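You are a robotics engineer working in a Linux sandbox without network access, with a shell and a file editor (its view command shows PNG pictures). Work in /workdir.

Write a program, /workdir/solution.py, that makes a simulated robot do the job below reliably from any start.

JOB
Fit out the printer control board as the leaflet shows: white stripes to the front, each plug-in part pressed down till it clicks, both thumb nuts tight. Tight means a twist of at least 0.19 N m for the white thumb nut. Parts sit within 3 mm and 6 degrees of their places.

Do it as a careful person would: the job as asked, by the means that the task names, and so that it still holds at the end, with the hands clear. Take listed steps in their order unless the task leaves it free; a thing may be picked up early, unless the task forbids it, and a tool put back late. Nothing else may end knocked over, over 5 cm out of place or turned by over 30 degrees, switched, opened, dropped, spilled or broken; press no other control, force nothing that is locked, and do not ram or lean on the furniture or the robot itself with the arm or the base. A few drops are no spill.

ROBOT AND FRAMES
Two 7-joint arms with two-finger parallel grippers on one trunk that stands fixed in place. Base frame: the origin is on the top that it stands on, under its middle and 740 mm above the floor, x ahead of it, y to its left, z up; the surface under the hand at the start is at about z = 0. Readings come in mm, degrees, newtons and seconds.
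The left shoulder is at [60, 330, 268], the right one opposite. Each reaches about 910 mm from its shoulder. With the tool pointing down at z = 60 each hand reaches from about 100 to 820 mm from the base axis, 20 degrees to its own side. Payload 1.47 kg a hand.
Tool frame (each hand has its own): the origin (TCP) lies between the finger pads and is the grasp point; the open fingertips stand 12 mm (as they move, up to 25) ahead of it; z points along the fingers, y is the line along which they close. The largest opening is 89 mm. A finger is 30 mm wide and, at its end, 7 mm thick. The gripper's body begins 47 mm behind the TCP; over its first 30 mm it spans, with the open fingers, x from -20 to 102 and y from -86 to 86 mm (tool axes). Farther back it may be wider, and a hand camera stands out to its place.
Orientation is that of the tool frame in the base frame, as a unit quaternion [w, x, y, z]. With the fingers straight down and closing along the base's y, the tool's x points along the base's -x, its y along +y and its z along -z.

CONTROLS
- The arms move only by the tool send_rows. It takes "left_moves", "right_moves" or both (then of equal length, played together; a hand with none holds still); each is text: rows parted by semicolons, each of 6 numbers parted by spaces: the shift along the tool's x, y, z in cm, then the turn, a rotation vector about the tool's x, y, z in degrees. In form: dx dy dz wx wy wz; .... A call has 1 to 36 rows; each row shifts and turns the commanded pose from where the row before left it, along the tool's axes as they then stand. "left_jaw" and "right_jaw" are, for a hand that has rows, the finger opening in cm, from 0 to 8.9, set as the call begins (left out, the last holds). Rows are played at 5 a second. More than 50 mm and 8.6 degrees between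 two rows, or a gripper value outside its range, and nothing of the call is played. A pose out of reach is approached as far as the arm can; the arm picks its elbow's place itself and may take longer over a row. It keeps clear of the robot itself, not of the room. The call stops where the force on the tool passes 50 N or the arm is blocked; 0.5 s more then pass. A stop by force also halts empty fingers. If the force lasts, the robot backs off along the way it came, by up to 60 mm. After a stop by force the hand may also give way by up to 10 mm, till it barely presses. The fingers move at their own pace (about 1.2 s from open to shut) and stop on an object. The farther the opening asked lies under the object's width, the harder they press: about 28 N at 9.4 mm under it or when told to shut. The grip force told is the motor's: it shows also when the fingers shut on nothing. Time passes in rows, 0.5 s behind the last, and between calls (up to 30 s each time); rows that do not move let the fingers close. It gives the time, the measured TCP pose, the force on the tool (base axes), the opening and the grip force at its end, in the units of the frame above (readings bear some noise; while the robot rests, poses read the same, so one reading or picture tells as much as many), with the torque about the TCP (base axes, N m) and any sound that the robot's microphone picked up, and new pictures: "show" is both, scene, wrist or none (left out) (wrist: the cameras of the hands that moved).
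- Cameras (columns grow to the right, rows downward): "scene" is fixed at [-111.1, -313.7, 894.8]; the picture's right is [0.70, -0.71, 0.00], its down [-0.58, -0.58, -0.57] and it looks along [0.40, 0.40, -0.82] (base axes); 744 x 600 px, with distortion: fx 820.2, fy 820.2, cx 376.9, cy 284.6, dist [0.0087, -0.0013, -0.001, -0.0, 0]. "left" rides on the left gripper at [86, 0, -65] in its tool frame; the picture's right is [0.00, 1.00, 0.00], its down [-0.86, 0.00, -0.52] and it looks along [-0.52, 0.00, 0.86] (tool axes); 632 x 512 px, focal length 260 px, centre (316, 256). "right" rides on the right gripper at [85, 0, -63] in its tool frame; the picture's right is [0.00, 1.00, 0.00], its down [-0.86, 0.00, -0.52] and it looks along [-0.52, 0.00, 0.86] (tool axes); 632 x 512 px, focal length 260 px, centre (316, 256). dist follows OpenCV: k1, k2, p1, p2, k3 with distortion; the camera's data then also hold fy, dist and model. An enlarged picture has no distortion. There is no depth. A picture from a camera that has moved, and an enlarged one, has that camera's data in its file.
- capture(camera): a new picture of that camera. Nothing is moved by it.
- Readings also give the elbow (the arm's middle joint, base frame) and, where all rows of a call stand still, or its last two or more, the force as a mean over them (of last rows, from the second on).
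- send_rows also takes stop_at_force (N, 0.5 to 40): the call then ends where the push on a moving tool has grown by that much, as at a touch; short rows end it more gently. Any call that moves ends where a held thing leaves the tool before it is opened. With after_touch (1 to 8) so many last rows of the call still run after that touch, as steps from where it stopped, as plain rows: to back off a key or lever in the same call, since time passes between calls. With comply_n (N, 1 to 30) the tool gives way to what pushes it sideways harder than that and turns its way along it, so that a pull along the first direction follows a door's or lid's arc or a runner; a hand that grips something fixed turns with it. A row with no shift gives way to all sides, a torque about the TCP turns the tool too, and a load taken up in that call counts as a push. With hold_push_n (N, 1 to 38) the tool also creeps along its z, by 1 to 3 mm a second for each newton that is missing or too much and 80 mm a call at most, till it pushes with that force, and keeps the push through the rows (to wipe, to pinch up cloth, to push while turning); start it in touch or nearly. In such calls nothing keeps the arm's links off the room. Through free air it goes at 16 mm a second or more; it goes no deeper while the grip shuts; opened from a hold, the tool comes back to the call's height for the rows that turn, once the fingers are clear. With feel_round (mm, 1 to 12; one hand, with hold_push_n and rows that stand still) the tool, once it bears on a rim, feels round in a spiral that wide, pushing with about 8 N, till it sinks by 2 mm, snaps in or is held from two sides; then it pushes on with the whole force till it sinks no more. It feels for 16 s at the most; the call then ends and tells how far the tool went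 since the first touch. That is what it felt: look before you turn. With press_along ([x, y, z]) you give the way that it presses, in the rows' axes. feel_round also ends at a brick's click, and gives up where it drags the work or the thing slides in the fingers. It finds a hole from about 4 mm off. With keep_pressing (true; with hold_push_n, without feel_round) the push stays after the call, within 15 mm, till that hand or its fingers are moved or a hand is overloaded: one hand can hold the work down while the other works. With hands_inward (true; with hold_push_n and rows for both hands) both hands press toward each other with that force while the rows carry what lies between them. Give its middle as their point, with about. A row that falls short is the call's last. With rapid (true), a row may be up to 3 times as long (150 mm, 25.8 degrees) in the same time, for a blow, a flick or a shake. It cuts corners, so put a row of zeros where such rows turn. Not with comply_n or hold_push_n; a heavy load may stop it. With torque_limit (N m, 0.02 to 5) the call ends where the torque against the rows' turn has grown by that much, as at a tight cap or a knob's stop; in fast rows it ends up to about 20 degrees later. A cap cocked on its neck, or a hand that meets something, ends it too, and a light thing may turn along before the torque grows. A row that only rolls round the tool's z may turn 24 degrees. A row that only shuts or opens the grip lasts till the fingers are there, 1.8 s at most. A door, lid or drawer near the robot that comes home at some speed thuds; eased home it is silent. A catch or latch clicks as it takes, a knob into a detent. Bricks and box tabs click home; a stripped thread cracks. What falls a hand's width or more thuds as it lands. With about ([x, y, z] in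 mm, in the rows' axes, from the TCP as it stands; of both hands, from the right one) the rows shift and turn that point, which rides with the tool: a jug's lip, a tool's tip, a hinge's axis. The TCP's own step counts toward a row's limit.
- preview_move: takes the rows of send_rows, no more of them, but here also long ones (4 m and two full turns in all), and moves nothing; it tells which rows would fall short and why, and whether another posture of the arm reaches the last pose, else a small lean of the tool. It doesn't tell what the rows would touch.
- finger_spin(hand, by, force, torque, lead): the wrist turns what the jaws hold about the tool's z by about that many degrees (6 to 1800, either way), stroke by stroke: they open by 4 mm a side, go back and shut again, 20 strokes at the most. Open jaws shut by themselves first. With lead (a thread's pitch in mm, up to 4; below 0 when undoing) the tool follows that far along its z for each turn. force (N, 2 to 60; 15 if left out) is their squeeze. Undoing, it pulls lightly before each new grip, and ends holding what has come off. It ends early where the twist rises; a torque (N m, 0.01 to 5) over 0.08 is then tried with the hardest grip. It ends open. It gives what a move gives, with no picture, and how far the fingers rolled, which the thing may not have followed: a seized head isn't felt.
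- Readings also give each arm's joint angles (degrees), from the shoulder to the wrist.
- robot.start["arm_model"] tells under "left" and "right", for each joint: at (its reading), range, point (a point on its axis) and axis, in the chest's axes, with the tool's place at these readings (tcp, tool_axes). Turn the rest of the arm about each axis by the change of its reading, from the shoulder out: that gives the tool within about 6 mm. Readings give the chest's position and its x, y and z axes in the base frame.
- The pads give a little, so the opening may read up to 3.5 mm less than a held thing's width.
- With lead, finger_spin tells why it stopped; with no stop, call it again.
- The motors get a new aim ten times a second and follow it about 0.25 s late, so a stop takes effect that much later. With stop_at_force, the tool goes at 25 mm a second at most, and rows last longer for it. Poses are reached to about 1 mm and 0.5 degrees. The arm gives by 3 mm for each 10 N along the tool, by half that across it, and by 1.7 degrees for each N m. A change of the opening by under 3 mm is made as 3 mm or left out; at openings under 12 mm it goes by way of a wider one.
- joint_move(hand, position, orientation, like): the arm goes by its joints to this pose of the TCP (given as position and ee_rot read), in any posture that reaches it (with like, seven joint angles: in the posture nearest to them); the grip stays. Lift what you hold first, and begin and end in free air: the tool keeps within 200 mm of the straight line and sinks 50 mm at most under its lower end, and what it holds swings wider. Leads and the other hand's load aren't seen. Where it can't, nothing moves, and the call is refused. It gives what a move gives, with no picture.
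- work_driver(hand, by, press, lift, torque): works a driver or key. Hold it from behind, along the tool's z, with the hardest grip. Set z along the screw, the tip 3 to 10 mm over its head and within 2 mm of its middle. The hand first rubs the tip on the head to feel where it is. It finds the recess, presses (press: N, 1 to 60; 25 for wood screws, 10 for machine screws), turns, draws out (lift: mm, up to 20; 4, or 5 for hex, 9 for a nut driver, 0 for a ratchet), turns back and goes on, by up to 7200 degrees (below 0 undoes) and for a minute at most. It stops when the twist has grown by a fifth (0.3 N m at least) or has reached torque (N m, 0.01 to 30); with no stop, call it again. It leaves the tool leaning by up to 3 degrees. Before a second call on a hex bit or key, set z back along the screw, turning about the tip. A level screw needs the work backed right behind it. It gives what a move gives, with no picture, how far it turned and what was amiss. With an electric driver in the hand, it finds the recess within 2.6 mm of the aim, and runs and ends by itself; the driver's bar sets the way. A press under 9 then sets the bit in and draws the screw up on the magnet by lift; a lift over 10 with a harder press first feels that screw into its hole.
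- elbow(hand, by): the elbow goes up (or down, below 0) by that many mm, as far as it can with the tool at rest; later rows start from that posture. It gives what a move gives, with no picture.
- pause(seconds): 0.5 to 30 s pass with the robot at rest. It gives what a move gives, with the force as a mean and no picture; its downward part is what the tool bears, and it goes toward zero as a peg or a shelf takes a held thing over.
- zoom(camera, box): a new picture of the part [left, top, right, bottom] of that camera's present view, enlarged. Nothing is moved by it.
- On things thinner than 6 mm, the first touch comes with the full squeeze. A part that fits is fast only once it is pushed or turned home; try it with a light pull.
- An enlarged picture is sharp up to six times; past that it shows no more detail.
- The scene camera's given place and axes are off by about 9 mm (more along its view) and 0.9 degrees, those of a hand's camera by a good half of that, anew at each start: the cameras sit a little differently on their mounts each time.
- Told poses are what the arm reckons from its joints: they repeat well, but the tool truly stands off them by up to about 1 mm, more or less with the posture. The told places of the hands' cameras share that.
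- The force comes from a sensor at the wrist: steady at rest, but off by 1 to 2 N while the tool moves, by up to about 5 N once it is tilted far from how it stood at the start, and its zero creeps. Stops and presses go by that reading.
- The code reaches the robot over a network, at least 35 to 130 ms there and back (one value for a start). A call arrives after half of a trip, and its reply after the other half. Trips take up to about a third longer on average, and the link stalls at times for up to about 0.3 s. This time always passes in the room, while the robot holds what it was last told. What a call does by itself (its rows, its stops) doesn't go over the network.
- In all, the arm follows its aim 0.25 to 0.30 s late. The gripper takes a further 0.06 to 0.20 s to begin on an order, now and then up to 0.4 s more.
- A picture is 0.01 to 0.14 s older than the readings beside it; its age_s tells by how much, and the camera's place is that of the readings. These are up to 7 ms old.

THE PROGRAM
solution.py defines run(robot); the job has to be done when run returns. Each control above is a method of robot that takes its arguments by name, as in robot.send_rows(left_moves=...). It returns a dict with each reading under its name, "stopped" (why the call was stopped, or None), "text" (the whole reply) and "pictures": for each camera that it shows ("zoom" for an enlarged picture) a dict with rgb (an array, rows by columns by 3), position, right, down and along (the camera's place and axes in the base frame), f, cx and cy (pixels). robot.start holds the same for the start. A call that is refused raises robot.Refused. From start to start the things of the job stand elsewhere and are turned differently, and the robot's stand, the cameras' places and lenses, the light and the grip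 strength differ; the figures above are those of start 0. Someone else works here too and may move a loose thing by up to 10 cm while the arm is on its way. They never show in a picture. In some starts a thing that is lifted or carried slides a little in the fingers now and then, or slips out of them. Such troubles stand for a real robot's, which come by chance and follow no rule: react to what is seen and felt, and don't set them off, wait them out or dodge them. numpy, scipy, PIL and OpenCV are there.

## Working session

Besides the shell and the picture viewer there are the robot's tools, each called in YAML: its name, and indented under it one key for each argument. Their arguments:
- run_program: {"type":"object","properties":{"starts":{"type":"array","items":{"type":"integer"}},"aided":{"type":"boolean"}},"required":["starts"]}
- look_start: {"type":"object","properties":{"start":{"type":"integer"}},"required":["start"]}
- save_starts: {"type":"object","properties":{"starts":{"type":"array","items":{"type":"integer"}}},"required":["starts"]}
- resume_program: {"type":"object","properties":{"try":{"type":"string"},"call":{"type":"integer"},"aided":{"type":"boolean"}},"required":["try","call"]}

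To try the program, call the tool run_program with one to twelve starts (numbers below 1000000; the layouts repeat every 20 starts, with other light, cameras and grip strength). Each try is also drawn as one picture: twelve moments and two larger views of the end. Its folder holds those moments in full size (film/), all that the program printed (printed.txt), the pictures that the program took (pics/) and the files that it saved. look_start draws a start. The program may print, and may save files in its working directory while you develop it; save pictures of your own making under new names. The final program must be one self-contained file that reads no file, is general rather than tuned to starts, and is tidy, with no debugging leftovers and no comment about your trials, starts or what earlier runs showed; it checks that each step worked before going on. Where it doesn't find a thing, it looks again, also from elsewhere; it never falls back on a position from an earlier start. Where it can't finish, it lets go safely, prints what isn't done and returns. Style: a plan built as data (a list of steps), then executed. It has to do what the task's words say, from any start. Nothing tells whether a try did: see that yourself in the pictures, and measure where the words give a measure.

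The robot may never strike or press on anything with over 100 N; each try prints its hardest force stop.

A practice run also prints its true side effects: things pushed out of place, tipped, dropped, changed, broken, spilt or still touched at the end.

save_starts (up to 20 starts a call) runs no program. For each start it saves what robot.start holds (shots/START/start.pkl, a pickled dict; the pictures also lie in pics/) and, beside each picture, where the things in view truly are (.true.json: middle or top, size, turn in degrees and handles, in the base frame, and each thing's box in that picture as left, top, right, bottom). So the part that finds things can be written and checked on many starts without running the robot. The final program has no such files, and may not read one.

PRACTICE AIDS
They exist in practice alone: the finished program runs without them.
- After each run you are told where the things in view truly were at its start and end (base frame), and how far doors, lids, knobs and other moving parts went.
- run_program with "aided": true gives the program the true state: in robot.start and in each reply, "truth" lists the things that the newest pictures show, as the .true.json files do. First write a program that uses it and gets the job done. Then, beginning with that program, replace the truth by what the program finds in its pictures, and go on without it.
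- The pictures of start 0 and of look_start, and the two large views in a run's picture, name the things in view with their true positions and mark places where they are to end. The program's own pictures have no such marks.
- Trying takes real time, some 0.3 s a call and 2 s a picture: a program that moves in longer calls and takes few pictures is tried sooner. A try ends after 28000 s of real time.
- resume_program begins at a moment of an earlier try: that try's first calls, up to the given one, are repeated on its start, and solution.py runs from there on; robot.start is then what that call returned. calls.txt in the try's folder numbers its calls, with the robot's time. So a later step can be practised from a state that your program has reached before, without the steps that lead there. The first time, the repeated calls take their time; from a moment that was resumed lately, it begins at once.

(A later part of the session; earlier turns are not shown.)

View /workdir/view/chk.png

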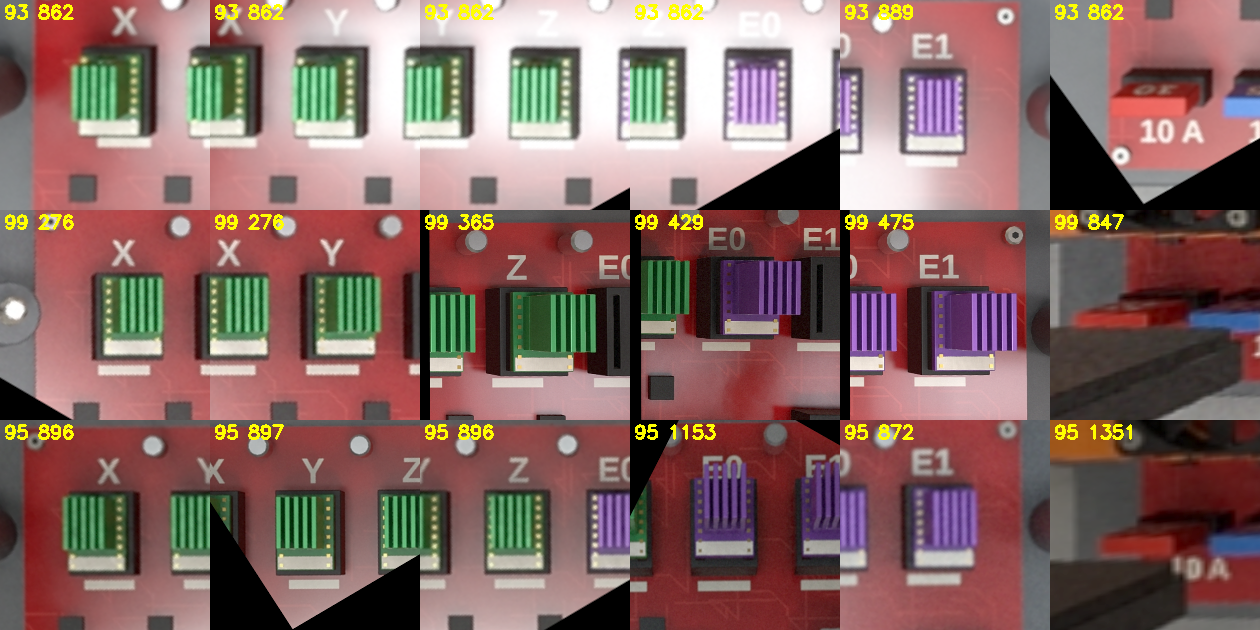

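View /workdir/view/a.png

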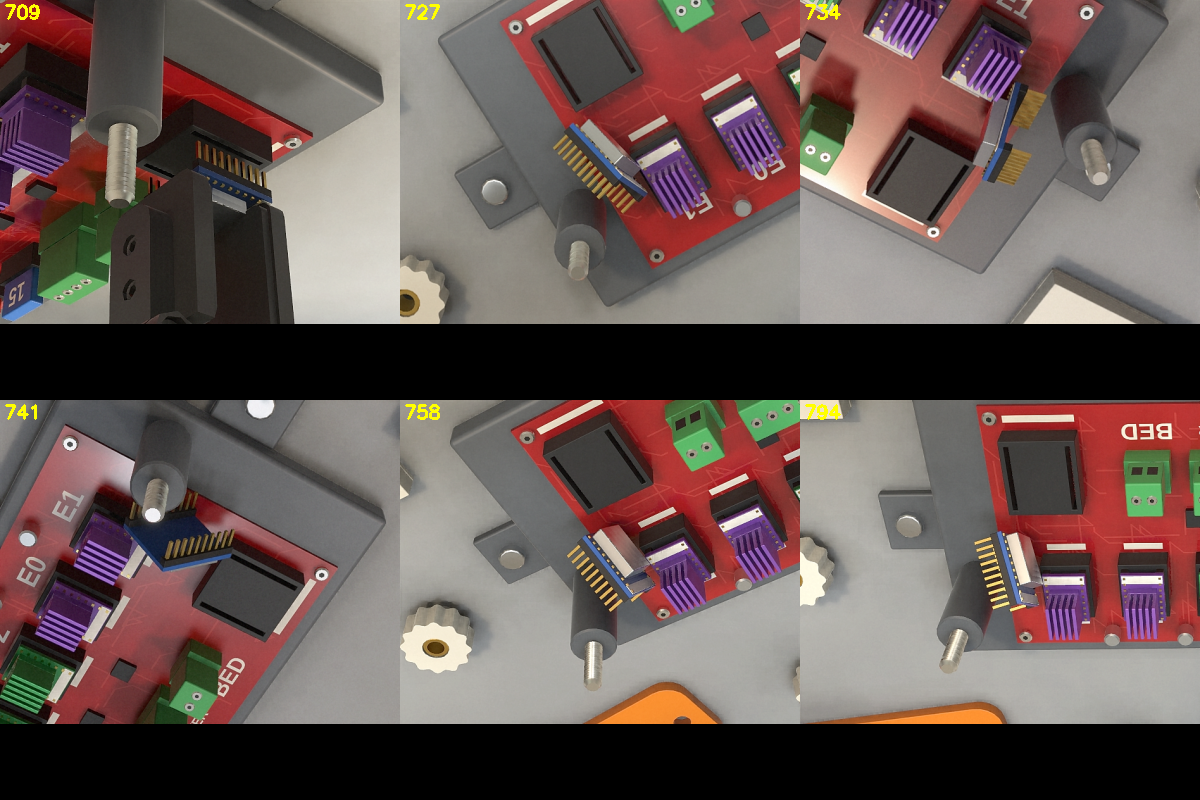

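```bash
cd /workdir; md5sum solution.py dev/final_v5.py; wc -l solution.py; python3 -m py_compile solution.py && echo compiles; grep -nE "open\(|pickle|truth|np\.load|imread|imwrite|np\.save" solution.py | head
```

```text
4f49adddc1530df31dc47cdad5d25491  solution.py
4f49adddc1530df31dc47cdad5d25491  dev/final_v5.py
2330 solution.py
compiles
```

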